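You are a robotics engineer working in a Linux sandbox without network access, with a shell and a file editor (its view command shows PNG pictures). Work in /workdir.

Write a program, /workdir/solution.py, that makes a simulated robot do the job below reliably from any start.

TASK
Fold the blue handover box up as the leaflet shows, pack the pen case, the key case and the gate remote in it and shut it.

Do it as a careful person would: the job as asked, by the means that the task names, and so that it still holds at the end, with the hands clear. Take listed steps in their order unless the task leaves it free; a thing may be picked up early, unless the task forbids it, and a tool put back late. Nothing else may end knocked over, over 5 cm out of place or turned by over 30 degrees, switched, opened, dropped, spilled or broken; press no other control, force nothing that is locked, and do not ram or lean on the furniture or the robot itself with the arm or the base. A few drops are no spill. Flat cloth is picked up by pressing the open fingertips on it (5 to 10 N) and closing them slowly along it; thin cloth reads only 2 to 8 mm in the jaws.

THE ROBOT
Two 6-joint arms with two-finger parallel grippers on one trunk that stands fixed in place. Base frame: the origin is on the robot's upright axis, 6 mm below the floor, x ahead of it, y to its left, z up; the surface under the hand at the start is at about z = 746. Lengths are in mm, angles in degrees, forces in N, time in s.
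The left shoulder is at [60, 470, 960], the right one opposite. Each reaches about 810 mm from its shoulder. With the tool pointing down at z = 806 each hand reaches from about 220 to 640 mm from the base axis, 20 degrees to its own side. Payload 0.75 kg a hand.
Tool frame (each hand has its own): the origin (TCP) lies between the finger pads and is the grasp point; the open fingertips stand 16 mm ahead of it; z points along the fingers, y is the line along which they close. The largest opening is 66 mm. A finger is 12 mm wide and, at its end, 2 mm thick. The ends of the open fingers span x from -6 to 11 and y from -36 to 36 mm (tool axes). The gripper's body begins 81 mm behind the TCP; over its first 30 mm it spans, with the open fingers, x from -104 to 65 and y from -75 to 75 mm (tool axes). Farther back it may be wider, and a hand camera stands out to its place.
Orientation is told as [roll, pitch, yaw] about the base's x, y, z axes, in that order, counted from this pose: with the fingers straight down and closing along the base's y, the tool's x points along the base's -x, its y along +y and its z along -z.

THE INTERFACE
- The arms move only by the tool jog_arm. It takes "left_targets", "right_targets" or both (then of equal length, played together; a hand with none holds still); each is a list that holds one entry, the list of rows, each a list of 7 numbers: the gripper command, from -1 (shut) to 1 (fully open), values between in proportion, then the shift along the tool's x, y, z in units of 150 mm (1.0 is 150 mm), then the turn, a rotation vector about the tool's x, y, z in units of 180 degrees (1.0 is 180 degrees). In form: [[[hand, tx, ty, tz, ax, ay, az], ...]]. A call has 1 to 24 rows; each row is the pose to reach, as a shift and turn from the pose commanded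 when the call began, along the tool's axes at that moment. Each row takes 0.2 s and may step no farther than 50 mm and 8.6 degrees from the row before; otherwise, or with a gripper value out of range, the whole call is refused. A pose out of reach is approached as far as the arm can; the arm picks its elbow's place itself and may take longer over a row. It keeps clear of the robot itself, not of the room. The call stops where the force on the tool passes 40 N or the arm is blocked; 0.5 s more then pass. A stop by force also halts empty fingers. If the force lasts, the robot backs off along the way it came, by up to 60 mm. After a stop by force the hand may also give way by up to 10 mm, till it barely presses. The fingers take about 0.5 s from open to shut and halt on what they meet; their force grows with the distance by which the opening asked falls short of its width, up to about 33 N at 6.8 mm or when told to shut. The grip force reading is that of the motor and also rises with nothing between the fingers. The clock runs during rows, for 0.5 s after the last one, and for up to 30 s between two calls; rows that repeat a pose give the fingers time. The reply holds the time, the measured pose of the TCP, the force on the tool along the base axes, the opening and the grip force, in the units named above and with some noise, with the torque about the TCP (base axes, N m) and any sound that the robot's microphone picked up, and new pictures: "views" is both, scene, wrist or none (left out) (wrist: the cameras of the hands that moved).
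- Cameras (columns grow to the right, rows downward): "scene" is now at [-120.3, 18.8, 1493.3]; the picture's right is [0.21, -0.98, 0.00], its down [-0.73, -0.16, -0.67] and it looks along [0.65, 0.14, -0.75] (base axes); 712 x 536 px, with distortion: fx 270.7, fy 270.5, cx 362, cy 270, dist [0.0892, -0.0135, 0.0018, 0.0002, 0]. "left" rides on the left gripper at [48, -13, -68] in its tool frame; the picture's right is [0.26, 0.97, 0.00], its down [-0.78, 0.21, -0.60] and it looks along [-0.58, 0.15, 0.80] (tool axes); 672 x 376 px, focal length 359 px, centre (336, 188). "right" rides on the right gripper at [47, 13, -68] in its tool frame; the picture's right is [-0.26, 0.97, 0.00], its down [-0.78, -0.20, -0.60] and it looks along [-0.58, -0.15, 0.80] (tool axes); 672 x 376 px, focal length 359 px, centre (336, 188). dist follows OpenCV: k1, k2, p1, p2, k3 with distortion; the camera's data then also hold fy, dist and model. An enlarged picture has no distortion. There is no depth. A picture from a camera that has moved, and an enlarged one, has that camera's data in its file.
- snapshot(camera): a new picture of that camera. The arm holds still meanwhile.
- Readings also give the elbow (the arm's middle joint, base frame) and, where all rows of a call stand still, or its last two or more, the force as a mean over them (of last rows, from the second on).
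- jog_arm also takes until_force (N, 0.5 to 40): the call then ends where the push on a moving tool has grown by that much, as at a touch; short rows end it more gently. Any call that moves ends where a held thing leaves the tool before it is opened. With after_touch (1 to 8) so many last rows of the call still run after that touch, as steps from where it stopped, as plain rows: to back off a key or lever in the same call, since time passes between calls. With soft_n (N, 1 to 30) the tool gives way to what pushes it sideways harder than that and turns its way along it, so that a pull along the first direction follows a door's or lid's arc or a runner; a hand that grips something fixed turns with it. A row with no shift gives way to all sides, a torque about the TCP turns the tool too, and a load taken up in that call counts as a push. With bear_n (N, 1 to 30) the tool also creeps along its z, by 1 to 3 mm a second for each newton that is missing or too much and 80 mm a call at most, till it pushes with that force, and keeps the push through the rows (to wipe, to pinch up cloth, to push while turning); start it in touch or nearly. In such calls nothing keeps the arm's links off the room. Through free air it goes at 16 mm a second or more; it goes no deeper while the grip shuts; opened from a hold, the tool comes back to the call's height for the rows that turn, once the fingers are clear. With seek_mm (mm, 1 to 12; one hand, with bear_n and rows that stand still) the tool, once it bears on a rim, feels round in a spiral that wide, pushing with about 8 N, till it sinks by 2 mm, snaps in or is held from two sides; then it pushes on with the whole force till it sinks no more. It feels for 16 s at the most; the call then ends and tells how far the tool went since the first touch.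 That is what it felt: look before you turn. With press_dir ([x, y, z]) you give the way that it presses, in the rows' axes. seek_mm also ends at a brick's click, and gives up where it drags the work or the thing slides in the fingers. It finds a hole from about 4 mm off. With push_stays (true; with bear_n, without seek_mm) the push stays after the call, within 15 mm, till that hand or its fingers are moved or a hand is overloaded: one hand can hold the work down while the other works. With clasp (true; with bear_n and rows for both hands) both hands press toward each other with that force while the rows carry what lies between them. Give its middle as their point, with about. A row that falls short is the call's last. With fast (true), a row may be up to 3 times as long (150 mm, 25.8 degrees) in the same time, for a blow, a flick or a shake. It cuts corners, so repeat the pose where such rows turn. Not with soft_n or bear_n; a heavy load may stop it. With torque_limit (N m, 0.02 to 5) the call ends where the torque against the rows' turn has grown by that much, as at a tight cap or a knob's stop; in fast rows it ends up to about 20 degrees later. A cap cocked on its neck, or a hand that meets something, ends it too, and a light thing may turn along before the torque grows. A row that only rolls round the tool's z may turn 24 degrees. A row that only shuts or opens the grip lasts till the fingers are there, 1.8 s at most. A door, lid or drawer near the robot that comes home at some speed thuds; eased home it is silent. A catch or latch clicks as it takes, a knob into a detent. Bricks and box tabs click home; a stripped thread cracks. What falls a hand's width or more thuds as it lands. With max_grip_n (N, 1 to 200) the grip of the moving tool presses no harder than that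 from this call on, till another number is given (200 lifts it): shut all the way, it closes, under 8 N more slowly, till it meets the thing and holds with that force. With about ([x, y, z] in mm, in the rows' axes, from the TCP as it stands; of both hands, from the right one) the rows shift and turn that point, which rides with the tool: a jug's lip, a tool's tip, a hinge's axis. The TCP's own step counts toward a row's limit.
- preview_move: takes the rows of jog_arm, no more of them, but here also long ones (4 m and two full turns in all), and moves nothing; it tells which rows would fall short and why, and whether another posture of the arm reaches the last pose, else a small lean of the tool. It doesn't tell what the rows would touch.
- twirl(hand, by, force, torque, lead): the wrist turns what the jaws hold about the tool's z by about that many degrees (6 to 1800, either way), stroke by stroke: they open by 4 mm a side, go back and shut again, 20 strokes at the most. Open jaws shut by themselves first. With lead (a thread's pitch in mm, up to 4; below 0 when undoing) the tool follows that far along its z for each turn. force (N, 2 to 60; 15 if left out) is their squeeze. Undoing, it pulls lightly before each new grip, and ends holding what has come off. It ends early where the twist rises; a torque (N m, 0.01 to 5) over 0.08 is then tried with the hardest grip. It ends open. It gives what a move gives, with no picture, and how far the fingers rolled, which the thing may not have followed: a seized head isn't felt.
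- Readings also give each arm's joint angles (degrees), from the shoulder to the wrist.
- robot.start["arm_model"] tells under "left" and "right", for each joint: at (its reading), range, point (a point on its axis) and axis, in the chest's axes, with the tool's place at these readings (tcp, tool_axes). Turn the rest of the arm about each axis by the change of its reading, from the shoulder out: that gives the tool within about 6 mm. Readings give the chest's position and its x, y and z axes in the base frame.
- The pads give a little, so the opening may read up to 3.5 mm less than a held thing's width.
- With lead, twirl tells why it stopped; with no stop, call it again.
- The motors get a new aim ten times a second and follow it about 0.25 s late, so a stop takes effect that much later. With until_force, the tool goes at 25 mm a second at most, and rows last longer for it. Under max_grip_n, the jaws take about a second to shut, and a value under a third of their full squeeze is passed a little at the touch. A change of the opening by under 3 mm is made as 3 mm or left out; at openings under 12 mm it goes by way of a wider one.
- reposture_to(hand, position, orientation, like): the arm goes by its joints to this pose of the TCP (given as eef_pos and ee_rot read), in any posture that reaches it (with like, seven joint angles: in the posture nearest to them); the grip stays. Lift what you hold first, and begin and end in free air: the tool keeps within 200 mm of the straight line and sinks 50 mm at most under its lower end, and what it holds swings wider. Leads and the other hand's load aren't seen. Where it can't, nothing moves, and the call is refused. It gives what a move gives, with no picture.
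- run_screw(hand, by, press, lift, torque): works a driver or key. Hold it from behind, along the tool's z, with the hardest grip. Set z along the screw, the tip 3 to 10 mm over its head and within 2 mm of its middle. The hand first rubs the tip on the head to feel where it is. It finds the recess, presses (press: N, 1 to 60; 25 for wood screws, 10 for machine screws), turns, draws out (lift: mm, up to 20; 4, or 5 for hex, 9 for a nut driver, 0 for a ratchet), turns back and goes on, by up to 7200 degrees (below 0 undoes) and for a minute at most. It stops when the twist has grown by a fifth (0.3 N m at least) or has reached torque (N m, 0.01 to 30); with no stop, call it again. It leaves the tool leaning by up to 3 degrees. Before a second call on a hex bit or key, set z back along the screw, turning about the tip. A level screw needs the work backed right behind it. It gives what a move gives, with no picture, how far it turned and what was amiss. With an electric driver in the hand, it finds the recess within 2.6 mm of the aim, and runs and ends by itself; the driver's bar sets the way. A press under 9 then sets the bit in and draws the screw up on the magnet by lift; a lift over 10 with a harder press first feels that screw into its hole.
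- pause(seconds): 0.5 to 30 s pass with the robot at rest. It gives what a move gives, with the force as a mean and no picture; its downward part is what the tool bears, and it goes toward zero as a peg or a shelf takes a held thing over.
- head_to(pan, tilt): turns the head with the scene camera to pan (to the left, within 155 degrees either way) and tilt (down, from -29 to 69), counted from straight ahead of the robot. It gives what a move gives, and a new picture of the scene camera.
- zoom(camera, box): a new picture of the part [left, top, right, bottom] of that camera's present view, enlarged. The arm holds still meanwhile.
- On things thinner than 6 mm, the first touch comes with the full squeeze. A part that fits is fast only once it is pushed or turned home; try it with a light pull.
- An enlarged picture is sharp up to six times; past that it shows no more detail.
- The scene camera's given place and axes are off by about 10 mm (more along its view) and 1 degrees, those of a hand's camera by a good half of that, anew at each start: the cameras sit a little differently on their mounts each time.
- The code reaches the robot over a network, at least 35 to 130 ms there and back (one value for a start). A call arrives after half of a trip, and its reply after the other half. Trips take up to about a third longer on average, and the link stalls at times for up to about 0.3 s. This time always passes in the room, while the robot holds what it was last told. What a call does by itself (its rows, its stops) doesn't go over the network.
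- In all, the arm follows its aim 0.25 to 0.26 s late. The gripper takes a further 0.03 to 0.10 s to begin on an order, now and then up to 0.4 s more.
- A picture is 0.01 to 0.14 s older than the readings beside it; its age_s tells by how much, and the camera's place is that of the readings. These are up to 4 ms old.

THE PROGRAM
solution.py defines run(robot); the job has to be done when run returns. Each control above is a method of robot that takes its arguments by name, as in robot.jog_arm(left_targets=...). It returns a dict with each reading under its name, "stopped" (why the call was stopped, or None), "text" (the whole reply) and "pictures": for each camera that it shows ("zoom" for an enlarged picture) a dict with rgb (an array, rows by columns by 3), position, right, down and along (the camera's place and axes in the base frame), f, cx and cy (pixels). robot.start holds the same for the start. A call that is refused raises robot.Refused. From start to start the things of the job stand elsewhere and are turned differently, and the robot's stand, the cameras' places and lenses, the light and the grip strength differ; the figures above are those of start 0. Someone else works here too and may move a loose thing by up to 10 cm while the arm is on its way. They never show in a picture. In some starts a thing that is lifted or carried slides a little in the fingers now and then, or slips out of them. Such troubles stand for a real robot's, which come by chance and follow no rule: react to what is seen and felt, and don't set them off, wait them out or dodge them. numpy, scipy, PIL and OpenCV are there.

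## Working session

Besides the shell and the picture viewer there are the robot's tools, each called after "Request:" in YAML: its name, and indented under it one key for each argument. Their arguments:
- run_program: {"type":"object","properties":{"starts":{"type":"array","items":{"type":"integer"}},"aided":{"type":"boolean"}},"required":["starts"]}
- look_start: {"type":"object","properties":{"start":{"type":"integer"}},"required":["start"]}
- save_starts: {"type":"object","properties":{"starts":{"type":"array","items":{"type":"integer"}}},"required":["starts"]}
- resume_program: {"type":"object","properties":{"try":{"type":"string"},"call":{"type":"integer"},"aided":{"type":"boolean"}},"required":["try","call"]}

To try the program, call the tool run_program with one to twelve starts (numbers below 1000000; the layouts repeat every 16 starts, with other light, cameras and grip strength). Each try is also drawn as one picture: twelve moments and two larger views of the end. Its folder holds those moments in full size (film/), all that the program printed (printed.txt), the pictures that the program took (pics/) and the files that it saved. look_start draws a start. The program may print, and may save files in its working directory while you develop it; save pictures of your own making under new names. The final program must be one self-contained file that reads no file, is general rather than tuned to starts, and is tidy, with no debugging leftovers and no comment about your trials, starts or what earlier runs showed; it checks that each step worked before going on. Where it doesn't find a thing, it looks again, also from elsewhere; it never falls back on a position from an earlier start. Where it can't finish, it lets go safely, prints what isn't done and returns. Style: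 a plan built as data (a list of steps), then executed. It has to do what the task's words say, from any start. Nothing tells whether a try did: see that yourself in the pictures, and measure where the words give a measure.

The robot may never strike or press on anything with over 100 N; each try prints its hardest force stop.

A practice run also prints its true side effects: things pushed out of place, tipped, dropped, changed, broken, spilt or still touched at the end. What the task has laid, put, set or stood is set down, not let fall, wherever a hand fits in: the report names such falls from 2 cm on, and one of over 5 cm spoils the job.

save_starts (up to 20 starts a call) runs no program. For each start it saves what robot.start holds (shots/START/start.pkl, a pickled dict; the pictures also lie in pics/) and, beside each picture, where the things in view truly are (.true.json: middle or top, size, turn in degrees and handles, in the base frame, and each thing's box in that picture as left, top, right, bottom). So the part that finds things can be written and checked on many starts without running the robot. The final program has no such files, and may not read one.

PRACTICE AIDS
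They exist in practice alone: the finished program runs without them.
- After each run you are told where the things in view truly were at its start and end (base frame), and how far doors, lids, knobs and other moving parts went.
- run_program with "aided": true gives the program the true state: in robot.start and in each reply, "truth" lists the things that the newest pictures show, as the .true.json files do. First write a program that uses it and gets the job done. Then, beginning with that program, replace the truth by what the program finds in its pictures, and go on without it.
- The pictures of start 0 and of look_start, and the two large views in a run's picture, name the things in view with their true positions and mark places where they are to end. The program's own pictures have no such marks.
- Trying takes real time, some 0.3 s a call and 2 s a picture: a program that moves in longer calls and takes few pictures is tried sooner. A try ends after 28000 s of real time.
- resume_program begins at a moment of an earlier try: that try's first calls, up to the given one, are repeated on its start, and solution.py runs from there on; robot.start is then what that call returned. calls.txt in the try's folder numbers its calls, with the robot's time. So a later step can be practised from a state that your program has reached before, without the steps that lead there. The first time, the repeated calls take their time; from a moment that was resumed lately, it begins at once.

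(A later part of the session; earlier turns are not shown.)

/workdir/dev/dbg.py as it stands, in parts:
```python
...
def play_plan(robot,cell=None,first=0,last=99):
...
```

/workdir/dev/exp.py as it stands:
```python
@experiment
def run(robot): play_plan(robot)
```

```bash
cd /workdir && cat src/f_stroke.py src/i_run.py
```

```text
# ---------------------------------------------------------------- strokes and holds

MOST_STRAIN = 20.0


class Stance:
    """A way to hold the hand in a frame: the jaws close along its x, and the hand leans along its y by pitch.

    A key is (x, z, roll, opening, press, push): where the inner fingertip is, how far the hand is rolled over
    toward x, the jaws' opening, and the forces down and along x, which may be left out."""

    def __init__(self, frame, pitch=0.0, inner=1, twist=0.0):
        self.frame, self.pitch, self.inner, self.twist = frame, pitch, inner, twist

    def moved(self, T):
        return type(self)(T @ self.frame, self.pitch, self.inner, self.twist)

    def pose(self, x, z, roll, opening, *forces):
        R = spin(Y * roll) @ spin(X * self.pitch * (1 + self.twist * roll / 45)) @ tool_axes(-Z, X * self.inner)
        low_corner = 5 * R[:, 0] * np.sign(self.pitch) * self.inner
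        return self.frame @ tool_at(vec(x, 0, z + 1.7 * max(0.0, sin(roll))) + low_corner, R, self.inner, opening)

    def path(self, *keys, spacing=3.01):
        """Goals from the first key through the others, close enough to follow in straight lines."""
        keys, goals = [np.pad(key, (0, 6 - len(key))) for key in keys], []
        for a, b in zip(keys, keys[1:]):
            for key in np.linspace(a, b, 2 + int(np.abs(b - a).max() / spacing))[1:]:
                goals.append(Goal(self.pose(*key), key[3], self.frame[:3, :3] @ vec(key[5], 0, -key[4]), self.inner))
        return goals

    def tip(self, arm):
        return apply(inverse(self.frame), arm.tip(self.inner))

    def roll(self, arm):
        closing = self.frame[:3, :3].T @ arm.tool[:3, 1] * self.inner
        return heading(vec(closing[0], -closing[2]))


class Pivot(Stance):
    """A stance with the hand upright, in which a key's roll turns it about the inner fingertip instead."""

    def pose(self, x, z, roll, opening, *forces):
        return Stance(self.frame @ pose(spin(Z * roll)), inner=self.inner).pose(x, z, 4, opening)


def astride(angle, reach, opening):
    """Key with the jaws astride a panel that stands at this angle, and their tips this far from its crease."""
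    return -reach * cos(angle) + opening / 2 * sin(angle), reach * sin(angle) + opening / 2 * cos(angle) - CARD / 2, angle - 90, opening


def shortfall(margin):
    return np.maximum(0, 10 - margin) ** 2 / 10


class Stroke:
    """A hand's motion through keys at the box, and the stances in which it may be made.

    The first frame, pitch and twist are preferred, and so is a distance from the shoulder within radii.
    The hand comes in along its fingers from back millimetres off. As a grip, it leaves creases at the angles in sets."""

    def __init__(self, cell, arm, frames, keys, pitches=(0,), inners=(1, -1), twists=(0,), radii=(0, 999), back=0, kind=Stance, sets=()):
        self.cell, self.arm, self.keys, self.radii, self.back, self.sets = cell, arm, keys, radii, shift(-Z * back), dict(sets)
        self.stances = [kind(*choice) for choice in itertools.product(frames, pitches, inners, twists)]
        self.poses = np.array([[way.pose(*keys[0]) @ self.back] + [way.pose(*key) for key in keys] for way in self.stances])
        hand = np.vstack([part[:8] for part in arm.hand_parts(np.eye(4), keys[0][3])])
        self.corners = np.hstack([apply(self.poses[:, index], hand) for index in (0, -1)]
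                                 + [apply(self.poses[:, index], hand[16:]) for index in (1, (len(keys) + 1) // 2)])
        self.bias = np.array([abs(way.pitch - pitches[0]) / 40 + abs(way.twist - twists[0]) + norm((way.frame - frames[0])[:3, 3]) / 25
                              for way in self.stances])
        # A stretched arm meters forces badly.
        self.elbow_share = 0.3 if max(norm(key[4:]) for key in keys) > 8 else 0.7

    def strains(self, places):
        """How awkward each stance is with the box at each of these places."""
        poses = places[:, None, None] @ self.poses
        q = self.arm.solve(poses)
        margin = np.minimum((q - JOINT_LOW) * (1, 1, 1, 1, 2, 1), JOINT_HIGH - q).min((2, 3))
        margin = np.minimum(margin, self.elbow_share * (q[..., 2].min(2) - JOINT_LOW[2]))
        radius = np.hypot(*(poses[:, :, 1, :2, 3] - self.arm.shoulder[:2]).T).T
        strain = self.bias + shortfall(margin) + ((radius - np.clip(radius, *self.radii)) / 25) ** 2
        strain += 100 * (np.abs(np.diff(q, axis=2)) > 120).any((2, 3))
        place, way = np.nonzero(strain < MOST_STRAIN)
        strain[place, way] += shortfall(self.cell.room(apply(places[place], self.corners[way])) - 5)
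        return strain

    def easiest(self):
        strains = self.strains(self.cell.box.T[None])[0]
        if strains.min() > MOST_STRAIN:
            raise Trouble(f"the {self.arm.side} hand cannot get at the box")
        return np.argmin(strains + 0.002 * np.abs(self.arm.solve(self.cell.box.T @ self.poses[:, 0]) - self.arm.aim).sum(1))

    def begin(self, way=None):
        """Bring the hand to the first key, and return its stance in the room."""
        way = self.easiest() if way is None else way
        stance = self.stances[way].moved(self.cell.box.T)
        print('  stroke', self.arm.side, stance.pitch, stance.inner, stance.twist, self.strains(self.cell.box.T[None])[0, way].round(1))  #DEV
        approach(self.cell, self.arm, stance.pose(*self.keys[0]), self.keys[0][3], self.back)
        return stance


def approach(cell, arm, T, opening, back=np.eye(4)):
    """Bring a hand to a pose at the box; after a long way, see first that the box is still there."""
    if arm.astray or norm(pose_vector(inverse(T) @ arm.target)) > 25:
        cell.go(arm, arm.raised(T @ back, cell.table + 62), opening)
        if not cell.hold:
            cell.check_box()
    arm.move(T, opening)
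    arm.settle()


class Hold:
    """A hand's hold on the box: a grip on a wall, or fingertips pressed on the floor."""

    def __init__(self, stroke, way=None):
        self.cell, self.arm, self.stroke, self.opening = stroke.cell, stroke.arm, stroke, stroke.keys[0][3]
        self.way = stroke.easiest() if way is None else way
        self.cell.park(self.arm.partner)
        self.arm.follow(stroke.begin(self.way).path(*stroke.keys))
        self.cell.hold = self
        if self.opening:
            self.arm.settle(2.5, 2)
            clamp(self.arm)
            self.cell.box = self.cell.box.folded(stroke.sets)
        self.down = shift(Z * (self.arm.tool - self.arm.target)[2, 3]) @ self.arm.target

    def carry(self, places):
        self.cell.park(self.arm.partner)
        grip = inverse(self.cell.box.T) @ self.down
        self.down = places[-1] @ grip
        if self.opening:
            goals = [Goal(shift(Z * 4) @ T @ grip, 0) for T in places] + [Goal(self.down, 0)]
        else:
            goals = [Goal(T @ grip, 0, 2 * unit((T - last)[:3, 3]) - 10 * Z) for last, T in zip(places, places[1:])]
        self.arm.follow(goals)
        self.arm.settle(3)
        self.cell.box.T = places[-1]

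    def lift(self, height, tilt):
        self.arm.move(shift(Z * height) @ about(self.arm.tip(), self.cell.box.T[:3, 0], tilt) @ self.down, pace=5, turn=1)

    def press(self, force):
        self.arm.follow([Goal(self.down, 0, force)] * 3, pace=4, turn=1)

    def release(self):
        self.cell.hold = None
        self.arm.unload()
        if self.opening:
            self.arm.jaws(self.opening, 3)
            self.arm.withdraw(60)
        else:
            self.arm.follow([Goal(shift(Z * height) @ self.arm.target, 0) for height in (2, 5, 10, 65)])


def clamp(arm, most=12):
    arm.jaws(0, 4, max_grip_n=200)
    note(CELL[0], 'clamp', arm)  #DEV
    if not 1 < arm.opening < most:
        raise Trouble(f"the {arm.side} hand missed the card")


def floor_press(cell, roll=0):
    keys = [(44, 8, roll, 0), (44, 2, roll, 0), (44, 0, roll, 0), (44, 0, roll, 0, 10)]
    return Stroke(cell, cell.left, [cell.box.crease("back", 5)], keys, (0, -15, 15))


def side_grip(cell, s):
    """A grip that also sets the side upright."""
    name, keys = ("side", s), [(15, 70, 0, 44), (16, 23, 0, 44), astride(94, 23, 44)]
    return Stroke(cell, cell.left, [cell.box.crease(name, -10)], keys, s * vec(20, 8, 32, 42), sets={name: max(88, cell.box.folds[name])})


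def left_hold(cell):
    """The left hand's way to move the box: by a side that stands, or else by dragging the flat blank."""
    standing = [s for s in (-1, 1) if cell.box.folds["side", s] > 58]
    return side_grip(cell, standing[0]) if standing else floor_press(cell)


def front_grip(cell):
    return Stroke(cell, cell.right, [cell.box.crease("front", -10)], [(17.5, 62, 0, 28), (17.5, 14, 0, 28)], (-30, -20, -40, -48), (1,))


# Places of the box are searched on a grid of x, y and yaw; a step of it counts as much as this strain.
GRID_STEP = vec(15, 15, 10)
STEP_COST = 0.15 * np.linalg.norm(np.mgrid[-1:2, -1:2, -1:2], axis=0)


def places_around(T, turns):
    """Grid of poses with this one in its middle."""
    x, y, yaw = (np.mgrid[-13:14, -20:21, -turns:turns + 1].T * GRID_STEP).T
    places = np.zeros(x.shape + (4, 4)) + [T @ pose(spin(Z * turn)) for turn in yaw[0, 0]]
    places[..., :2, 3] += np.stack([x, y], axis=-1)
    return places


def travel_costs(passable):
    """Cost of the cheapest way from the middle of a grid to each of its cells."""
    costs = np.full(passable.shape, np.inf)
    costs.flat[costs.size // 2] = 0 if passable.flat[costs.size // 2] else np.inf
    while True:
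        spread = np.where(passable, grey_erosion(costs, structure=-STEP_COST, mode="nearest"), np.inf)
        if (spread == costs).all():
            return costs
        costs = spread


def cheapest_way(costs, end):
    """The cells from the middle of a grid to this one."""
    padded, cells = np.pad(costs, 1, constant_values=np.inf), [end]
    while costs[cells[0]] > 0:
        around = padded[tuple(slice(i, i + 3) for i in cells[0])] + 0.99 * STEP_COST
        cells.insert(0, tuple(np.add(cells[0], np.unravel_index(around.argmin(), around.shape)) - 1))
    return tuple(np.transpose(cells))


def plan_move(cell, grip, strokes, bound):
    """The grip's stance and the places along the way to where strain and travel add up to least, if that is under bound."""
    grid = places_around(cell.box.T, 20 if grip.keys[0][3] else 0)
    places, middle = grid.reshape(-1, 4, 4), grid[..., 0, 0].size // 2
    overhang = outside(cell.table_top, apply(places, cell.box.solids()[0])).max(1)
    chosen = np.flatnonzero(overhang <= max(0, overhang[middle]))
    gaps = np.full((len(places), len(cell.obstacles)), -99.0)
    gaps[chosen] = cell.gaps(apply(places[chosen], cell.box.rim())).T
    chosen = np.flatnonzero((gaps >= np.minimum(12, gaps[middle] - 1)).all(1))
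    gripping = np.full((len(places), len(grip.stances)), np.inf)
    gripping[chosen] = grip.strains(places[chosen])
    ways = [cell.hold.way] if cell.hold else range(len(grip.stances))
    costs = [travel_costs(gripping[:, way].reshape(grid.shape[:3]) < max(8, min(MOST_STRAIN, gripping[middle, way] + 1))) for way in ways]
    totals = np.array([cost.ravel() + gripping[:, way] + gripping[middle, way] / 2 for way, cost in zip(ways, costs)])
    totals += shortfall(gaps.min(1) - 10)
    order, best = np.argsort(totals.min(0)), None
    for chosen in np.array_split(order, len(order) // 400):
        sums = totals[:, chosen].min(0)
        if sums[0] >= bound:
            break
        sums += sum(stroke.strains(places[chosen]).min(1) for stroke in strokes)
        if sums.min() < bound:
            bound, best = sums.min(), chosen[sums.argmin()]
    if best is None:
        return None, []
    index = totals[:, best].argmin()
    print('  plan', round(bound, 1), places[best][:2, 3].round(), round(heading(places[best][:, 0])), [round(float(s.strains(places[[best]]).min()), 1) for s in (grip, *strokes)])  #DEV
    return ways[index], grid[cheapest_way(costs[index], np.unravel_index(best, grid.shape[:3]))]


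def strain_here(cell, strokes):
    """How awkward these strokes are, and how cramped the box is, where it lies now."""
    cramped = shortfall(cell.room(apply(cell.box.T, cell.box.rim())) - 10)
    return cramped + sum(stroke.strains(cell.box.T[None]).min() for stroke in strokes)


def hold_for(cell, grip, *strokes):
    """Take hold of the box by this grip, and bring it to where these strokes come easily."""
    for _ in range(3):
        way, places = plan_move(cell, cell.hold.stroke if cell.hold else grip, strokes, 3 * MOST_STRAIN)
        hold = cell.hold or Hold(grip, way)
        if len(places) > 1:
            hold.carry(places)
        cell.look()
        if len(places) < 2 or strain_here(cell, strokes) < 8:
            break
    return hold


def place_for(cell, grip, *strokes, bearable=1.0):
    """Leave the box lying free where these strokes come easily. Returns whether a hand had to be laid on it."""
    strain = strain_here(cell, strokes)
    if strain > bearable:
        way, places = plan_move(cell, cell.hold.stroke if cell.hold else grip, strokes, strain - bearable * (not cell.hold))
        if len(places) > 1:
            (cell.hold or Hold(grip, way)).carry(places)
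    if not cell.hold:
        return False
    cell.hold.release()
    cell.look()
    return True


# ---------------------------------------------------------------- the plan

PLAN = [
    ("find the flat blank, the tray and the leaflet's stand", look_round),
    ("calibrate the left hand", calibrate, "left"),
    ("calibrate the right hand", calibrate, "right"),
    ("choose the side to begin with", order_sides),
    ("raise the first side", raise_side, 0),
    ("crease the first side well", overbend_side, 0),
    ("raise the second side", raise_side, 1),
    ("crease the second side well", overbend_side, 1),
    ("turn in the left back ear", turn_ear_in, ("back ear", -1), 84, 152),
    ("turn in the left front ear", turn_ear_in, ("front ear", -1), 80, 146),
    ("turn in the right front ear", turn_ear_in, ("front ear", 1), 80, 146),
    ("turn in the right back ear", turn_ear_in, ("back ear", 1), 84, 152),
    ("set the right side upright again", straighten_side, 1),
    ("raise the front wall", raise_front),
    ("crease the front wall's top", bend_top),
    ("roll the inner wall over into its slots", lock_front),
    ("square the left back ear", turn_ear_in, ("back ear", -1), 83, 146),
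    ("square the right back ear", turn_ear_in, ("back ear", 1), 83, 146),
    ("raise the back wall", raise_back),
    ("fold in the lid's left wing", fold_wing, -1),
    ("crease the left wing well", nip_wing, -1),
    ("fold in the lid's right wing", fold_wing, 1),
    ("crease the right wing well", nip_wing, 1),
    ("fold in the lid's flap", fold_flap),
    ("pack the pen case", pack, [PEN_CASE], True),
    ("pack the key case", pack, [KEY_CASE], True),
    ("pack the gate remote", pack, [REMOTE], True),
    ("draw nearer and pack what lay too far off", pack, ITEMS),
    ("see that all three lie in the box", pack, ITEMS),
    ("shut the lid", shut_lid),
]


def let_go(cell):
    """Free both hands from whatever they hold or touch, and take them away."""
    cell.hold = None
    for arm in sorted(cell.arms, key=lambda arm: -arm.tip()[2]):
        for _ in range(3):
            try:
                arm.recover()
                if arm.tip()[2] < cell.table + 220:
                    if arm.grip == 0 and arm.opening > 25:
                        arm.move(shift(Z * (cell.table + 12 - arm.tip()[2])) @ arm.target, pace=5)
                    arm.jaws(min(OPEN, arm.opening + 12), 3)
                    arm.withdraw(60)
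                cell.park(arm)
                break
            except (Trouble, cell.robot.Refused) as trouble:
                print(f"While letting go: {trouble}")


def carry_out(cell, what, step, *arguments):
    """Do one step of the plan, beginning it afresh after trouble. Returns whether it is done."""
    for _ in range(8):
        try:
            step(cell, *arguments)
            return True
        except (Trouble, cell.robot.Refused) as trouble:
            print(f"While trying to {what}: {trouble}")
            troubled(cell)  #DEV
            let_go(cell)
    return False


def run(robot):
    cell = Cell(robot)
    for number, entry in enumerate(PLAN):
        if not carry_out(cell, *entry):
            print("Not done:", "; ".join(what for what, *_ in PLAN[number:]))
            return
    print("The box is folded, packed and shut.")
```

```bash
cd /workdir && cat src/g_fold.py
```

```text
# ---------------------------------------------------------------- folding

PINCH_X = 5.0


def set_down(arm, stance, x, height, roll, opening):
    """Lower the inner fingertip onto the card and press it. Returns the stance at the height felt."""
    arm.follow(stance.path((x, height, roll, opening), (x, 8, roll, opening), spacing=6) + stance.path(
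        *[(x, z, roll, opening) for z in (8, 4, 2, 0)], (x, 0, roll, opening, 18)))
    note(CELL[0], f'pressed {stance.roll(arm):.1f}', arm, stance.inner)  #DEV
    if stance.tip(arm)[2] > 9:
        raise Trouble("a finger came down on raised card")
    return stance.moved(shift(Z * np.clip(stance.tip(arm)[2], -4, 4)))


def pinch(arm, stance, dip, wide, span, squeeze, roll, turn):
    """Press the floor with one finger, pinch the side's edge with the other and roll it up."""
    x, lean, press = PINCH_X, dip, min(28, 12 + squeeze)
    for _ in range(2 if dip else 1):
        arm.follow(stance.path(*[(x, 0, lean, wide, press)] * 3))
        lean += np.clip(dip - stance.roll(arm), -1.2, 2)
    closing = stance.path((x, 0, lean, wide, press), (x, 0, lean, span + x, press))
    for goal in closing:
        goal.opening = span - 3.5
    arm.follow(closing, max_grip_n=squeeze)
    note(CELL[0], f'pinched {stance.roll(arm):.1f}', arm, stance.inner)  #DEV
    rolling = stance.path((x, 0, lean, arm.opening, press, 3), (x, 0, roll, arm.opening, press - roll / 6, 3))
    for goal in rolling:
        goal.opening = arm.grip
    arm.follow(rolling, turn=turn)


def pinch_up(arm, stance, dip, wide, span, squeeze, roll, turn, wait):
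    """Roll a side up by its edge and give its crease time. Returns whether the pinch held."""
    x = PINCH_X
    if roll < 20:
        # A first small lift leaves the edge clear of the table, where the pad gets a better hold on it.
        pinch(arm, stance, dip, wide, span, squeeze, 0, turn)
        arm.follow(stance.path((x, 0, 0, arm.opening, 20), (x, 0, 0, wide, 20)))
    pinch(arm, stance, dip, wide, span, squeeze, roll, turn)
    held = arm.reply[arm.side + "_finger_force"] > 2
    arm.hold(wait if held else 0.5)
    note(CELL[0], f'held {stance.roll(arm):.1f}', arm, stance.inner)  #DEV
    arm.ease(0.7, 0.45)
    arm.follow(stance.path((x, 0, roll, arm.opening, 8), (x, 0, roll - 9, wide, 2), (x, 3, 0, wide), (x, 8, 0, wide)))
    return held


def crease_over(arm, stance, wide):
    """Press the floor with one finger, shut the jaws on the raised side and bend it past upright."""
    x = PINCH_X
    arm.follow(stance.path((x, 0, 0, wide, 15), (x, 0, 0, 0, 15)), max_grip_n=200)
    note(CELL[0], 'shut', arm, stance.inner)  #DEV
    if arm.opening < 5:
        arm.follow(stance.path((x, 0, 0, 0, 15), (x, 0, 32, 0, 10)), turn=2.5)
        arm.hold(4)
        note(CELL[0], f'over {stance.roll(arm):.1f}', arm, stance.inner)  #DEV
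        arm.follow(stance.path((x, 0, 32, 0, 10), (x, 0, 0, x, 3)))
    arm.follow(stance.path((x, 0, 0, x, 3), (x, 0, -3, x + 18), (x + 4, 12, -3, x + 26)))
    arm.move(shift(Z * 55) @ arm.target, pace=12)


# Lean and squeeze of the hand, tried in turn when the pinch pops off the card's edge: for a raised side, and for a flat one.
PINCHES = [(0, 17), (0, 21), (0, 14)], [(0, 11), (0, 17), (-8, 14), (0, 8), (8, 14)]


def pinch_stroke(cell, name, dip, wide, pitch):
    keys = [(PINCH_X, 8, dip, wide)] + [(PINCH_X, 0, roll, 40) for roll in (16, 32, 48)]
    stroke = Stroke(cell, cell.left, [cell.box.crease(name)], keys, (pitch, *{0, 8, -8} - {pitch}), radii=(390, 490))
    stroke.bias *= 25
    return stroke


def order_sides(cell):
    """Begin with the side that is easier to get at; once it stands, the box can be moved by it."""
    cell.look()
    cell.sides.sort(key=lambda name: pinch_stroke(cell, name, 0, OPEN, 0).strains(cell.box.T[None]).min() + name[1] / 2)


def raise_side(cell, number):
    """Work a side up in stages, since the card takes a set only by and by."""
    name, arm, held, high_rolls = cell.sides[number], cell.left, False, 0
    pinches = [list(choices) for choices in PINCHES]
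    for _ in range(25):
        rest = max(0.0, cell.angle(name, -3, 99))
        if rest > 58:
            return
        span, flat = SIDE_H * (cos(rest) - 0.09 * sin(rest)), bool(rest < 6)
        pitch, squeeze = pinches[flat][0]
        dip, wide = -125 / span * flat, min(OPEN, span + (13 if rest < 32 else 19))
        stroke = pinch_stroke(cell, name, dip, wide, pitch)
        place_for(cell, left_hold(cell), stroke)
        stance = set_down(arm, stroke.begin(), *stroke.keys[0])
        if rest >= (32 if high_rolls > 1 else 45):
            crease_over(arm, stance, wide)
            continue
        stage = (47, 3, 6) if rest > 7 else (25, 1.5, 5) if held else (16, 1, 8)
        held = pinch_up(arm, stance, dip, wide, span, squeeze, *stage)
        high_rolls += rest > 7 and (held or rest > 25)
        if not held:
            pinches[flat].append(pinches[flat].pop(0))
    raise Trouble("the side does not stay up")


def overbend_side(cell, number):
    """Grip a raised side and bend it far over the floor, so that it will rest nearly upright."""
    name, arm = cell.sides[number], cell.left
    rest = cell.angle(name, 45, 99)
    keys = [astride(rest, 70, 36), astride(rest, 34, 36)]
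    keys += [(*astride(angle, 34, 0), 0.18 * (angle - rest)) for angle in np.linspace(rest, 145, 7)]
    stroke = Stroke(cell, arm, [cell.box.crease(name)], keys)
    place_for(cell, left_hold(cell), stroke)
    stance = stroke.begin()
    arm.follow(stance.path(*keys[:2], spacing=6))
    arm.settle(1)
    clamp(arm)
    arm.follow(stance.path(*keys[2:]))
    arm.hold(10)
    note(cell, f'overbent {stance.roll(arm):.1f}', arm, stance.inner)  #DEV
    arm.follow(stance.path(*keys[:3:-1], astride(88, 34, 0), spacing=6))
    arm.jaws(30, 3)
    arm.withdraw(45)
    cell.box = cell.box.folded({("front ear", name[1]): -8.0, ("back ear", name[1]): -8.0})
    if cell.angle(name, 45, 99) < 79:
        raise Trouble("the side leans out")


def ear_stroke(cell, name, most):
    """Stroke with one finger standing on the floor, while the other one closes and turns toward it and takes the ear along."""
    box, arm = Box(np.eye(4), cell.box.folds), cell.left
    rest, card, others = box.folds[name], box.raised_points(), box.raised_points(carried_by(name))
    hinge = vec(name[1] * SIDE_X, PANELS[name][1][1], CARD / 2)
    along, inward = -Y * np.sign(hinge[1]), -X * name[1]
    sense = np.cross(inward, along)[2]

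    def frame(end, radius):
        return pose(spin(Z * heading(inward)), hinge + radius * (inward * sin(end) - along * cos(end)))

    def merit(plan):
        start, end, radius = plan
        stances = [Pivot(frame(end, radius), inner=inner) for inner in (1, -1)]
        room = min(7, *[arm.clearance(card, stance.pose(0, 0, sense * start, OPEN), OPEN) for stance in stances])
        room += min(0, arm.clearance(others, stances[0].pose(0, 0, sense * end, 3), 3)) / 8
        return min(end, rest + 95) + 12 * room + 0.3 * radius

    def sound(plan):
        """Whether the moving finger meets the ear, and the standing one keeps out of the floor's slots."""
        start, end, radius = plan
        return 17 < radius * cos(end - rest) + OPEN * sin(start - rest) < 44 and abs(frame(end, radius)[1, 3] - SLOTS[0][:, 1].mean()) > 10

    plans = list(filter(sound, itertools.product(rest + np.arange(0, 30, 7), range(most, 69, -10), (40, 45, 50))))
    if not plans:
        raise Trouble("no finger can get behind the ear")
    start, end, radius = max(plans, key=merit)
    print('  ear plan', round(start), end, radius, round(arm.clearance(card, Pivot(frame(end, radius)).pose(0, 0, sense * start, OPEN), OPEN), 1))  #DEV
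    keys = [(0, 62, sense * start, OPEN), *np.linspace((0, 0, sense * start, OPEN, 18), (0, 0, sense * end, 3, 18), 5)]
    return Stroke(cell, arm, [frame(end, radius)], keys, radii=(330, 520), kind=Pivot)


def sweep_ear(stroke):
    arm, keys = stroke.arm, stroke.keys
    stance = set_down(arm, stroke.begin(), *keys[0])
    arm.follow(stance.path(*keys[1:], spacing=4), max_grip_n=200)
    arm.hold(8)
    note(CELL[0], 'swept', arm, stance.inner)  #DEV
    arm.follow(stance.path(*[(*key[:4], 8) for key in keys[:1:-1]], spacing=5), turn=6)
    arm.move(shift(Z * 65) @ arm.target, pace=12)


def turn_ear_in(cell, name, least, most):
    for count in range(6):
        cell.look({("side", name[1]): (60, 99), name: (-15, 120)})
        if cell.box.folds[name] > least - max(0, count - 2):
            return
        stroke = ear_stroke(cell, name, most)
        place_for(cell, left_hold(cell), stroke)
        sweep_ear(stroke)
    raise Trouble("the ear does not stay in")


def straighten_side(cell, s):
    cell.look({("side", s): (60, 99)})
    place_for(cell, left_hold(cell), side_grip(cell, s))
    Hold(side_grip(cell, s)).release()
    cell.look({("side", s): (60, 99)})


def beneath(angle, reach):
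    """Key with the lower finger of the open, leaning hand under a panel that stands at this angle."""
    return -reach * cos(angle) + OPEN * cos(45), max(6, reach * sin(angle)) + OPEN * sin(45), -45, OPEN


def sweep_up(cell, arm, name, along, length, end, grip, lift):
    """One hand lifts the box, so that the other gets a finger under this panel and can swing it up."""
    reach = length - 22
    keys = [beneath(0, length + 13), beneath(0, reach + 4), beneath(1000 / reach, reach)]
    keys += [beneath(angle, reach) for angle in range(20, end + 1, 10)]
    stroke = Stroke(cell, arm, [cell.box.crease(name, along)], keys, (0, 10, -10, 20, -20))
    hold = hold_for(cell, grip, stroke)
    stance = stroke.begin()
    hold.lift(*lift)
    arm.follow(stance.path(*keys[:3]))
    hold.press(-8 * Z)
    note(cell, 'under', arm, -stance.inner)  #DEV
    arm.follow(stance.path(*keys[2:], spacing=length / 38))
    arm.hold(8)
    note(cell, 'up', arm, -stance.inner)  #DEV
    arm.follow(stance.path(*keys[:4:-1], beneath(35, length + 22), spacing=length / 25))
    hold.press(0 * Z)


def raise_front(cell):
    for _ in range(4):
        if cell.angle("front", -3, 75) > 22:
            return
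        sweep_up(cell, cell.right, "front", -55, 110, 70, left_hold(cell), (30, 0))
    raise Trouble("the front wall does not stay up")


def tucking(angle, roll, press):
    """Key with one finger outside the front wall and the other on the inner wall, which is bent down by this angle."""
    x, z = vec(3, 53) + 39 * vec(cos(angle), -sin(angle)) + CARD / 2 * vec(sin(angle), cos(angle))
    return x, z, roll, (x + 3) / cos(roll), press, 0


# The jaws bend the two creases of the wall's top, each in turn, against the floor.
BENDING = [(-62, 50, -45, 35), (-52, 33, -45, 18), *[(-55, 26, -38, 0)] * 4, *[(-58, 9, -22, 0)] * 4, (-48, 26, -30, 20),
           *[(-42, 22, -35, 14)] * 3, *[(-44, 18, -35, 0)] * 4, (-47, 6, -18, 0, 3), (-47, 1, -5, 0, 6), (-47, 1, 16, 0, 7, 3),
           (-47, 1, 22, 0, 8, 11)]
UNBENDING = [(-47, 1, 16, 0, 7), (-45, 3, -15, 8), (-42, 20, -20, 22), (-50, 80, -25, 36), (-95, 85, -35, 10)]
# One finger pushes the front wall upright, while the other takes the inner wall over and down.
ROLLING = [(-90, 46, -35, 10, 0, 0), (-66, 46, -35, 20, 0, 0), (-50, 56, -35, 40, 1, 2.5), (-32, 62, -38, 55, 2, 3),
           (-6, 63, -42, 62, 3, 3.5), (5, 64, -43, 42, 2, 4), (20, 70, -43, 46, 1, 4), (29, 70, -42, 50, 1, 4),
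           (35, 69, -42, 54, 2, 4), (39, 52, -28, 50, 10, 1), tucking(20, -20, 10), tucking(35, -15, 9),
           tucking(55, -8, 7), tucking(75, -3, 5), tucking(88, 0, 4)]
# An inner wall that hangs over already must not be pressed before the front wall stands.
ROLLING_AGAIN = [ROLLING[4], ROLLING[6], (35, 66, -42, 48, 2, 4), (39, 45, -28, 45, 5, 3)] + ROLLING[10:]
FRONT_CREASES = {"front": (0, 99), "top": (30, 60), "inner": (-60, 135)}
LOCKED = dict.fromkeys([*FRONT_CREASES, *itertools.product(("side", "front ear"), (-1, 1))], 90)


def anchor_for(cell, stroke):
    """Place the box for a stroke of the right hand, and hold its floor down with the left."""
    if cell.hold and not cell.hold.opening:
        if stroke.strains(cell.box.T[None]).min() < 1.5:
            return
        cell.hold.release()
        cell.look()
    anchor = floor_press(cell, -30)
    place_for(cell, left_hold(cell), anchor, stroke)
    Hold(anchor).press(-26 * Z - 5 * cell.box.T[:3, 1])
    cell.look()


def bend_top(cell):
    arm = cell.right
    for _ in range(3):
        cell.look(FRONT_CREASES)
        if cell.box.folds["top"] + cell.box.folds["inner"] > 35:
            return
        entry = (*astride(cell.box.folds["front"], 118, 45)[:2], -45, 45)
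        frames = [cell.box.crease("front", along) for along in (-10, -40, -60)]
        stroke = Stroke(cell, arm, frames, [entry] + BENDING, (-25, -15, -33), twists=(0, 0.6))
        anchor_for(cell, stroke)
        stance = stroke.begin()
        arm.follow(stance.path(*stroke.keys, spacing=2.5), max_grip_n=200)
        arm.hold(9)
        note(cell, 'bent', arm, stance.inner)  #DEV
        arm.follow(stance.path(BENDING[-1], *UNBENDING, spacing=4))
    raise Trouble("the wall's top takes no crease")


def roll_over(arm, stance, keys):
    """Follow the keys one by one, and correct the push by how far the fingertip lags or runs ahead."""
    extra = np.zeros(6)
    for last, key in zip(keys, keys[1:]):
        arm.follow(stance.path(last + extra, key + extra, spacing=2.5), max_grip_n=200)
        note(CELL[0], f'rolled {key[0] - 79:.0f},{key[1] + 1.5:.0f} x{extra[5]:.1f}', arm, stance.inner)  #DEV
        lag = (key[0] - stance.tip(arm)[0]) / arm.compliance(stance.frame[:3, 0])
        extra[5] = max(-1.5, extra[5] + np.clip(0.8 * lag, -1.5, 1.5))


def work_down(arm, stance):
    """Squeeze the doubled wall, and rock the jaws down it till they have dragged its tabs into the slots."""
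    clamp(arm, 26)
    arm.hold(3)
    rocking = [about(arm.tip(), arm.tool[:3, 1], rock) @ arm.tool for rock in (0, 8, -8, 8, -8, 0)]
    rocking = [T for T in rocking if arm.margin(T) >= min(1, arm.margin(rocking[0]))]
    for count in range(7):
        press = min(20, 8 + 6 * count) if count < 3 or arm.opening < 10 else 10
        arm.follow([Goal(T, 0, -Z * press) for T in rocking])
        note(CELL[0], f'rocked {press}', arm)  #DEV
        if arm.clicks or stance.tip(arm)[2] < 3:
            break
    arm.unload()


def seat_tabs(arm, stance):
    """Get the tabs into their slots, with a fresh grip if need be, and press them home by the wall's top."""
    for count in range(3):
        if count:
            arm.jaws(15, 3)
            arm.move(stance.pose(11, 18, 0, 15))
        work_down(arm, stance)
        if arm.clicks:
            break
    arm.jaws(26, 3)
    note(CELL[0], 'opened', arm)  #DEV
    arm.move(stance.pose(16.5, 64, 0, 26))
    arm.move(stance.pose(6, 62, 0, 0), 0)
    arm.settle(1)
    arm.follow(stance.path((6, 62, 0, 0), (6, 54, 0, 0), (6, 53.5, 0, 0, 24), spacing=2))
    arm.hold(4)
    note(CELL[0], 'top', arm)  #DEV
    arm.unload()
    arm.move(stance.pose(6, 70, 0, 0))


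def front_is_locked(cell):
    """Whether the tabs were heard to click, and the wall is seen to stand by itself."""
    if not cell.right.clicks:
        return False
    cell.park(*cell.free_arms())
    view = cell.box_view({})
    box = track(view, cell.box.folded(LOCKED), {})
    locked = Edges(view, box).agree(110)
    view.hide([apply(box.T, solid) for solid in box.solids()])
    leaning = np.vstack([box.folded({"front": angle, "top": 55, "inner": 30}).points()[::3] for angle in (20, 45, 70)])
    locked &= view.sample((view.card > 0.6) * (1 - view.hidden), view.project(leaning)[None], 0).sum() < 60
    looked(cell, view, box, FRONT_CREASES, locked)  #DEV
    if locked:
        cell.box = box
    return locked


def lock_front(cell):
    """The left hand holds the floor down, while the right rolls the inner wall over the front ears."""
    if front_is_locked(cell):
        return
    cell.look(FRONT_CREASES)
    arm, folds = cell.right, cell.box.folds
    keys = ROLLING_AGAIN if folds["front"] > 35 and folds["top"] + folds["inner"] > 90 else ROLLING
    stroke = Stroke(cell, arm, [cell.box.crease("front", -20)], keys, (-25, -15, -35, -40), (1,), (1, 1.35, 0.65))
    anchor_for(cell, stroke)
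    if folds["front"] > 82:
        stance = stroke.stances[stroke.easiest()].moved(cell.box.T)
        approach(cell, arm, stance.pose(24, 66, 0, 36), 36)
        arm.move(stance.pose(24, 16, 0, 36))
    else:
        stance, arm.clicks = stroke.begin(), 0
        roll_over(arm, stance, keys)
    seat_tabs(arm, stance)
    cell.park(arm)
    cell.hold.release()
    if not front_is_locked(cell):
        raise Trouble("the front wall has not locked")


def raise_back(cell):
    for _ in range(4):
        cell.look({"back": (-3, 75), "lid": (-6, 60)})
        if cell.box.folds["back"] > 30:
            return
        sweep_up(cell, cell.left, "back", 0, 242, 90, front_grip(cell), (26, 3))
    raise Trouble("the back wall does not stay up")


def turning_stroke(cell, name, along, reach, end, pitches, back):
    rest = cell.box.folds[name]
    keys = [astride(rest, reach, 36)] + [astride(angle, reach, 0) for angle in np.linspace(rest, end, 10)]
    return Stroke(cell, cell.left, [cell.box.crease(name, along)], keys, pitches, back=back)


def turn_panel(stroke, reach, sprung):
    """Grip a panel, bend it about its crease, and let go of it at the angle to which it will spring back."""
    arm, stance = stroke.arm, stroke.begin()
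    clamp(arm)
    arm.follow(stance.path(*stroke.keys[1:], spacing=5.1), turn=5.5)
    arm.hold(8)
    note(CELL[0], 'turned', arm)  #DEV
    arm.follow(stance.path(*[astride(angle, reach, 0) for angle in np.linspace(stroke.keys[-1][2] + 90, sprung, 13)], spacing=6), turn=6)
    arm.jaws(26, 3)
    arm.withdraw(-1.6 * stroke.back[2, 3])


def wing_angle(cell, s):
    cell.look({"back": (21, 66), "flap": (-27, 6), ("wing", s): (-6, 111)})
    return cell.box.folds["wing", s]


def fold_wing(cell, s):
    """Grip a wing by its end and bend it over the lid."""
    for _ in range(4):
        if wing_angle(cell, s) > 70:
            return
        stroke = turning_stroke(cell, ("wing", s), 250, 27, 148, (s * 72, s * 66, s * 77), 60)
        hold_for(cell, front_grip(cell), stroke)
        turn_panel(stroke, 27, 87)
    raise Trouble("the wing does not stay in")


def nipping(angle, slack=0):
    """Key with one pad on the edge of a wing that is bent to this angle, and the other fingertip so far short of the lid."""
    roll = np.interp(angle, (132, 160), (55, 78))
    along, closing = vec(sin(roll), cos(roll)), vec(-cos(roll), sin(roll))
    tip = vec(np.interp(angle, (132, 160), (58, 53)), -CARD)
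    opening = (WING_H * vec(-cos(angle), sin(angle)) - (0, CARD / 2) - tip) @ closing
    return np.append(tip - slack * closing - 8 * along - (0, 1.5), (roll, min(OPEN, opening + slack)))


def nip_wing(cell, s):
    """Squeeze a wing toward the lid, so that it will lean in a little and pass the box's side."""
    name, arm = ("wing", s), cell.left
    for end in (160, 163, 166):
        fold_wing(cell, s)
        # The open hand tips the wing in first, since an upright one would jam between the pads.
        tipping = nipping(115, 11)
        keys = [tipping - (88, 0, 0, 0), tipping] + [nipping(angle) for angle in np.linspace(115, end, 7)]
        stroke = Stroke(cell, arm, [cell.box.crease(name, 237)], keys, s * vec(132, 126, 120, 139), (-s,), back=25)
        hold_for(cell, front_grip(cell), stroke)
        stance = stroke.begin()
        arm.follow(stance.path(*keys[:2], spacing=8))
        note(cell, 'tipped', arm)  #DEV
        arm.follow(stance.path(*keys[1:], spacing=12), max_grip_n=200)
        arm.hold(8)
        note(cell, 'nipped', arm)  #DEV
        arm.follow(stance.path(*keys[::-1], spacing=12))
        arm.withdraw(50)
        cell.hold.release()
        rest = wing_angle(cell, s)
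        if rest > 90:
            return
    if rest < 86:
        raise Trouble("the wing leans out")


FLAP_REST = 63.0


def fold_flap(cell):
    """Bend the flap so far that it goes into the box, yet springs against the front wall and holds the lid shut."""
    end = 108.0
    for count in range(5):
        cell.look({"back": (21, 66), "flap": (-27, 105)})
        rest = cell.box.folds["flap"]
        if rest > FLAP_REST - 7:
            return
        end += min(15, FLAP_REST - rest) * (count > 0 and rest > 30)
        stroke = turning_stroke(cell, "flap", 0, 18, end, (0, 12, -12, 24, -24), 40)
        place_for(cell, front_grip(cell), stroke)
        cell.park(cell.right)
        turn_panel(stroke, 18, FLAP_REST)
    raise Trouble("the flap does not stay in")
```

```bash
cd /workdir && cat dev/dbg.py dev/mk.sh dev/ed.sh dev/sub.py dev/sum.sh dev/mont.py dev/lg.sh; ls runs | tail -30; ls runs/108_start111
```

```text
import sys,pickle,time,glob
np.set_printoptions(suppress=True,linewidth=220,precision=1)
TN={'left side':('side',-1),'right side':('side',1),'left front ear':('front ear',-1),'right front ear':('front ear',1),'left back ear':('back ear',-1),'right back ear':('back ear',1),'front wall':'front','wall top':'top','inner wall':'inner','back wall':'back','lid':'lid','lid flap':'flap','left lid wing':('wing',-1),'right lid wing':('wing',1)}
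SH={('side',-1):'L',('side',1):'R',('front ear',-1):'LF',('front ear',1):'RF',('back ear',-1):'LB',('back ear',1):'RB','front':'F','top':'T','inner':'I','back':'B','lid':'lid','flap':'flap',('wing',-1):'LW',('wing',1):'RW'}
VERBOSE=0
class Spy:
    """Development wrapper: logs extra reply text, keeps the newest truth."""
    def __init__(s,robot):
        s._r=robot;s.start=robot.start;s.Refused=robot.Refused;s.n=0;s.folds={};s.seen={};s.box=None;s.clock=0;s.things={};s._truth(robot.start)
        sys.stdout=open('log.txt','w',buffering=1)
    def _truth(s,r):
        if r.get('truth'):
            s.seen={TN[t['name'][18:]]:t['now'] for t in r['truth'] if t['name'][18:] in TN};s.folds.update(s.seen)
            s.things.update({t['name']:t for t in r['truth']});s.box=s.things.get('blue handover box')
    def __getattr__(s,k):
        def f(**kw):
            r=getattr(s._r,k)(**kw);s.n+=1;s._truth(r);s.clock=r.get('clock',s.clock)
            if k in('jog_arm','reposture_to','pause'):
                for l in r['text'].split('\n'):
                    if not l.startswith(('left_','right_','chest','head','clock','left joints','right joints','stops so far')):print('  TXT',s.n,l[:260])
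            return r
        return f
    def tr(s,all=False):
        if not s.box:return ''
        old=s.__dict__.setdefault('old',{});ks=[k for k in SH if k in s.folds and (all or abs(s.folds[k]-old.get(k,0))>.9)];old.update({k:s.folds[k] for k in ks})
        return f"box{[int(v) for v in s.box['centre']]},{s.box['yaw']:.0f},t{s.box['tilt']} "+' '.join(f"{SH[k]}{'=' if k in s.seen else '~'}{s.folds[k]:.1f}" for k in ks)
def note(cell,tag,arm=None,finger=0,pic=None):
    r=cell.robot;arm=arm or cell.left;B=inverse(cell.box.T)
    if pic and 'w' in pic: draw(cell,cell.hand_view(arm),tag)
    if pic and 's' in pic: draw(cell,cell.close_up(apply(cell.box.T,[(x,y,z) for x in(-130,130) for y in ((-140,140) if 'l' not in pic else (-100,300)) for z in (0,70 if 'h' not in pic else 200)])),tag)
    if pic and 'o' in pic:
        o=cell.left if arm is cell.right else cell.right;v=View(r.start['pictures'].get(o.side) or dict(rgb=np.zeros((2,2,3)),f=359,cx=336,cy=188),o.tool@o.mount);c=v.project(arm.tip(-finger));k=70
        draw(cell,View(r.zoom(camera=o.side,box=[int(v) for v in np.clip([c[0]-k,c[1]-k*.6,c[0]+k,c[1]+k*.6],0,[672,376]*2)])['pictures']['zoom'],v.T),tag)
    print(f'[{r.n} {r.clock:.0f}s] {tag}','tip',apply(B,arm.tip(finger)),'F',B[:3,:3]@arm.force,'w',arm.opening,arm.reply[arm.side+'_finger_force'],r.tr())
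CELL=[None]
import io
class _P(pickle.Pickler):
    def persistent_id(s,o):
        if isinstance(o,Spy):return 'robot'
        if isinstance(o,type) and globals().get(o.__name__) is o and o.__name__ in('Cell','Arm','Box','Hold','Stroke','Stance'):return o.__name__
def save(cell,tag):
    r=cell.robot
    with open(f'state_{tag}.pkl','wb') as f:_P(f).dump((cell,r.n,r.folds,r.things))
    print(f'SAVED {tag} at call {r.n}')
def load(robot,path):
    class U(pickle.Unpickler):
        def persistent_load(s,k):return robot if k=='robot' else globals()[k]
    cell,n,f,t=U(open('/workdir/runs/'+path,'rb')).load();robot.n=n;robot.folds={**f,**robot.folds};robot.things={**t,**robot.things};CELL[0]=cell
    if 'left_eef_pos' in robot.start:cell.left.hear(robot.start)
    cell.map_robot()
    return cell
def troubled(cell):
    r=cell.robot;r.troubles=r.__dict__.get('troubles',0)+1;note(cell,'trouble',None,0,'slh')
    if r.troubles>MAXT:raise Exception('too many troubles')
MAXT=12
def sighted(cell,item,view,camera,score,T):
    import os;os.makedirs('my',exist_ok=True);r=cell.robot;im=np.ascontiguousarray(view.picture['rgb'][...,::-1])
    cv2.polylines(im,[cv2.convexHull(view.project(apply(T,item.solid)).astype(np.int32))],True,(0,255,0),1)
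    name=f"my/{r.n:04d}_item";pickle.dump((view.picture,view.T,view.hidden>0,item.name,cell.white[camera],T),open(name+'.pkl','wb'));cv2.imwrite(name+'.png',im)
    t=r.things.get(item.name);L=inverse(cell.box.T)@T
    print(f'[{r.n}] sight',item.name,camera,round(score,2),*((T[:3,3],round(wrap(heading(T[:,1]),180)),'inbox',L[:2,3],'true',t and (np.add(t['centre'],cell.right.base).round(),t['yaw'])) if score>.35 else ()))
def play_plan(robot,cell=None,first=0,last=99):
    cell=CELL[0]=cell or Cell(robot)
    for i,e in enumerate(PLAN):
        if first<=i<=last:
            t=time.process_time();print(f'== {i}',e[0])
            ok=carry_out(cell,*e);print(f'   cpu {time.process_time()-t:.0f} clock {robot.clock:.0f}',robot.tr())
            if not ok:print('NOT DONE');return
            save(cell,str(i))
    print('ALL DONE',robot.tr(1))
def draw(cell,view,tag,box=None):
    import os;os.makedirs('my',exist_ok=True);r=cell.robot;box=box or cell.box
    name=f"my/{r.n:03d}_{tag.replace(' ','_')}";pickle.dump((view.picture,view.T,box.T,box.folds,r.folds,r.box,[(a.tool,a.opening,a.joints()) for a in(cell.left,cell.right)]),open(name+'.pkl','wb'))
    im=np.ascontiguousarray(view.picture['rgb'][...,::-1])
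    for T,o in zip(box.frames().values(),OUTLINES):
        for a,b in zip(o,np.roll(o,-1,0)):
            n=int(norm(b-a)/5)+2
            for p in view.project(apply(T,np.c_[np.linspace(a,b,n),np.full(n,1.5)])):
                if np.abs(p).max()<2000:cv2.circle(im,(int(p[0]*8),int(p[1]*8)),4,(0,255,255),-1,cv2.LINE_AA,3)
    cv2.imwrite(name+'.png',im)
def servo_log(a,options):
    with open('servo.pkl','ab') as f:
        q=a.joints();P,A,T=a.links(q);F=a.force;M=np.array(a.reply[a.side+'_torque'])
        pickle.dump(dict(n=a.robot.n,side=a.side,cmd=a.angles(a.command),q=q,aim=a.aim,way=a.way,load=a.load(q),tau=np.cross(A,T[:3,3]-P)@F/1000+A@M,F=F,M=M,opt=options,stopped=a.reply['stopped']),f)
def experiment(f):
    def run(robot):
        robot=Spy(robot)
        try: f(robot)
        except Exception:
            import traceback;print(traceback.format_exc()[-700:])
        robot.head_to(pan=120,tilt=0)
    return run
def true_box(things,folds):
    """Box from truth (pivots and centre), in the true base frame."""
    b=things['blue handover box'];P=[(None,vec(0,0,0),b['centre'])]
    for t in things.values():
        k=TN.get(t['name'][18:])
        if k in('front','back','top','inner','lid','flap') or k and k[0]=='side':P.append((PANELS[k][0],vec(*PANELS[k][1],0),t['pivot']))
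        if k:P.append((k,vec(*(OUTLINES[NAMES.index(k)].min(0)+OUTLINES[NAMES.index(k)].max(0))/2,0),t['centre']))
    mk=lambda x:Box(pose(spin(Z*x[3]),x[:3])).folded(folds)
    def f(x):
        F=mk(x).frames();return np.concatenate([apply(F[k or 'floor'],p)-q for k,p,q in P]+[[x[3]-b['yaw']]])
    return mk(least_squares(f,[*b['centre'],b['yaw']],loss='soft_l1',f_scale=.5).x)
def sync(cell,show=True):
    r=cell.robot;r.things={};r.snapshot(camera='scene');fixB(r);tb=true_box(r.things,r.folds)
    if not hasattr(cell,'W'):cell.W=cell.box.T@inverse(tb.T)
    T=cell.W@tb.T;T[2,3]=cell.box.T[2,3];cell.box=Box(T,tb.folds)
    if show:print(f'[{r.n}] sync',r.tr())
def fixB(r):
    t=r.things.get('blue handover box lid')
    if t and 'back' not in r.seen:
        c=spin(Z*-r.box['yaw'])@(np.array(t['centre'])-r.box['centre']);L=r.folds['lid']
        r.folds['back']=round(heading(vec(c[1]-79,c[2]))-heading(vec(51.5+74*cos(L),74*sin(L))),1)
def paint(v,box):
    im=np.ascontiguousarray(v.picture['rgb'][...,::-1])
    e=Edges(v,box);m=e.misses(4)
    for p,k in zip(e.pixels[::2],m[::2]):cv2.circle(im,(int(p[0]*8),int(p[1]*8)),6,(0,255,0) if abs(k)<1.8 else (0,0,255),-1,cv2.LINE_AA,3)
    return im
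def looked(cell,view,box,loose,seen):
    import os;os.makedirs('my',exist_ok=True);r=cell.robot;e=Edges(view,box);g=np.abs(e.misses(3))<1.8
    name=f"my/{r.n:04d}";pickle.dump((view.picture,view.T,view.hidden>0,cell.box.T,cell.box.folds,loose,dict(r.folds)),open(name+'.pkl','wb'));cv2.imwrite(name+'.png',paint(view,box))
    if loose is None and seen:return
    print(f'[{r.n} {r.clock:.0f}s] look','' if seen else 'FAILED',f'{g.sum()}/{len(g)}',box.T[:2,3].round(),round(heading(box.T[:,0])),' '.join(f"{SH[k]}={box.folds[k]:.1f}"+(f"({r.folds[k]:.1f})" if k in r.seen else '') for k in SH if k in (loose or ()) or k in r.seen and abs(r.folds[k]-box.folds[k])>5 or abs(box.folds[k]-cell.box.folds[k])>3))
def which(robot,paths):
    class U(pickle.Unpickler):
        def persistent_load(s,k):return robot if k=='robot' else globals()[k]
    def d(p):
        r=U(open('/workdir/runs/'+p,'rb')).load()[0].left.reply
        return sum(norm(np.subtract(r[k],robot.start[k])) for k in('left_eef_pos','right_eef_pos','clock') if k in robot.start)
    return min(paths,key=d)
def resume(robot,*items):
    """items: (run, step, last)"""
    P={f'{r}/state_{s}.pkl':(s,l) for r,s,l in items};p=which(robot,P);print('RESUME',p)
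    play_plan(robot,load(robot,p),P[p][0]+1,P[p][1])
#!/bin/bash
# dev/mk.sh < experiment  : solution.py = src + dbg + experiment
cd /workdir; cat > dev/exp.py; cat src/*.py dev/dbg.py dev/exp.py > solution.py; python3 -m py_compile solution.py
#!/bin/bash
cd /workdir; cat > /tmp/ed.py; python3 -c "exec(open('dev/sub.py').read());exec(open('/tmp/ed.py').read())"
def sub(f,a,b):
    import os
    f=f if f[0]=='/' else '/workdir/src/'+f if os.path.exists('/workdir/src/'+f) else '/workdir/dev/'+f
    s=open(f).read()
    if s.count(a)!=1:print('!!! SUB FAILED',s.count(a),f,a[:70]);return
    open(f,'w').write(s.replace(a,b))
def redef(f,name,code):
    """replace (or append) a top-level def/class, or with 'Class.method' a method"""
    import ast,os
    f='/workdir/src/'+f if os.path.exists('/workdir/src/'+f) else '/workdir/dev/'+f
    s=open(f).read();L=s.split('\n');body=ast.parse(s).body;code=code.strip('\n');end=len(L)-1;gap=['','']
    if '.' in name:
        c,name=name.split('.');c=[n for n in body if getattr(n,'name',0)==c][0];body=c.body;end=c.end_lineno;gap=['']
    n=[n for n in body if getattr(n,'name',0)==name]
    if n:
        a=min([n[0].lineno]+[d.lineno for d in n[0].decorator_list])-1
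        if code:L[a:n[0].end_lineno]=code.split('\n')
        else:del L[a-len(gap):n[0].end_lineno]
    else:L[end:end]=gap+code.split('\n')
    open(f,'w').write('\n'.join(L))
#!/bin/bash
# dev/sum.sh RUN : troubles of each start
cd /workdir
for D in runs/$1_*; do echo "## $D $(tail -1 $D/log.txt | cut -c1-170)"; awk '/^== /{s=$2} /^While|Traceback|Error|NOT DONE/{print "   " s": "$0}' $D/log.txt | sed 's/While trying to [^:]*://' | uniq -c | cut -c1-150; done
import sys,glob,os
from PIL import Image,ImageDraw
# usage: mont.py out cols width files...
out,cols,w=sys.argv[1],int(sys.argv[2]),int(sys.argv[3]);fs=sys.argv[4:]
ims=[]
for f in fs:
    im=Image.open(f).convert('RGB');im=im.resize((w,int(im.height*w/im.width)),Image.LANCZOS);ImageDraw.Draw(im).text((3,3),os.path.basename(f),fill=(255,255,0));ims.append(im)
rows=[ims[i:i+cols] for i in range(0,len(ims),cols)]
W=Image.new('RGB',(cols*w,sum(max(i.height for i in r) for r in rows)));y=0
for r in rows:
    for k,i in enumerate(r):W.paste(i,(k*w,y))
    y+=max(i.height for i in r)
W.save(out)
#!/bin/bash
# dev/lg.sh run_start firststep laststep [pattern] : part of a log
cd /workdir; D=$(ls -d runs/$1 runs/$1* 2>/dev/null | head -1)
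awk -v a=$2 -v b=$3 '/^== /{s=$2} s>=a && s<=b' $D/log.txt | grep -v '^SAVED\|^   cpu' | grep -E "${4:-.}" | sed -E 's/ +/ /g; s/\[ /[/g; s/ \]/]/g; s/, 7[0-9][0-9]\]/]/; s/,t0//; s/\(the readings are from after the stop\)//; s/; the commanded pose is now the measured one//' | sed -E "s/ [0-9]+s\]/]/; s/box\[[^]]*\],-?[0-9]+ /${BOX:+&}/" | cut -c1-190
105_start55
105_start56
105_start57
105_start58
105_start60
106_start58
107_start57
107_start59
107_start61
107_start62
107_start63
107_start64
107_start65
107_start69
107_start71
107_start72
107_start74
107_start76
108_start100
108_start102
108_start104
108_start105
108_start106
108_start107
108_start108
108_start109
108_start110
108_start111
108_start114
108_start115
```

```bash
cd /workdir && cat > dev/final.sh <<'E'
#!/bin/bash
cd /workdir; cat src/*.py | grep -v '#DEV' > solution.py; python3 -m py_compile solution.py; python3 -m pyflakes solution.py 2>/dev/null; wc -l solution.py
E
bash dev/mk.sh <<'E'
@experiment
def run(robot): play_plan(robot,None,0,7)
E
```

```text
(no output)
```

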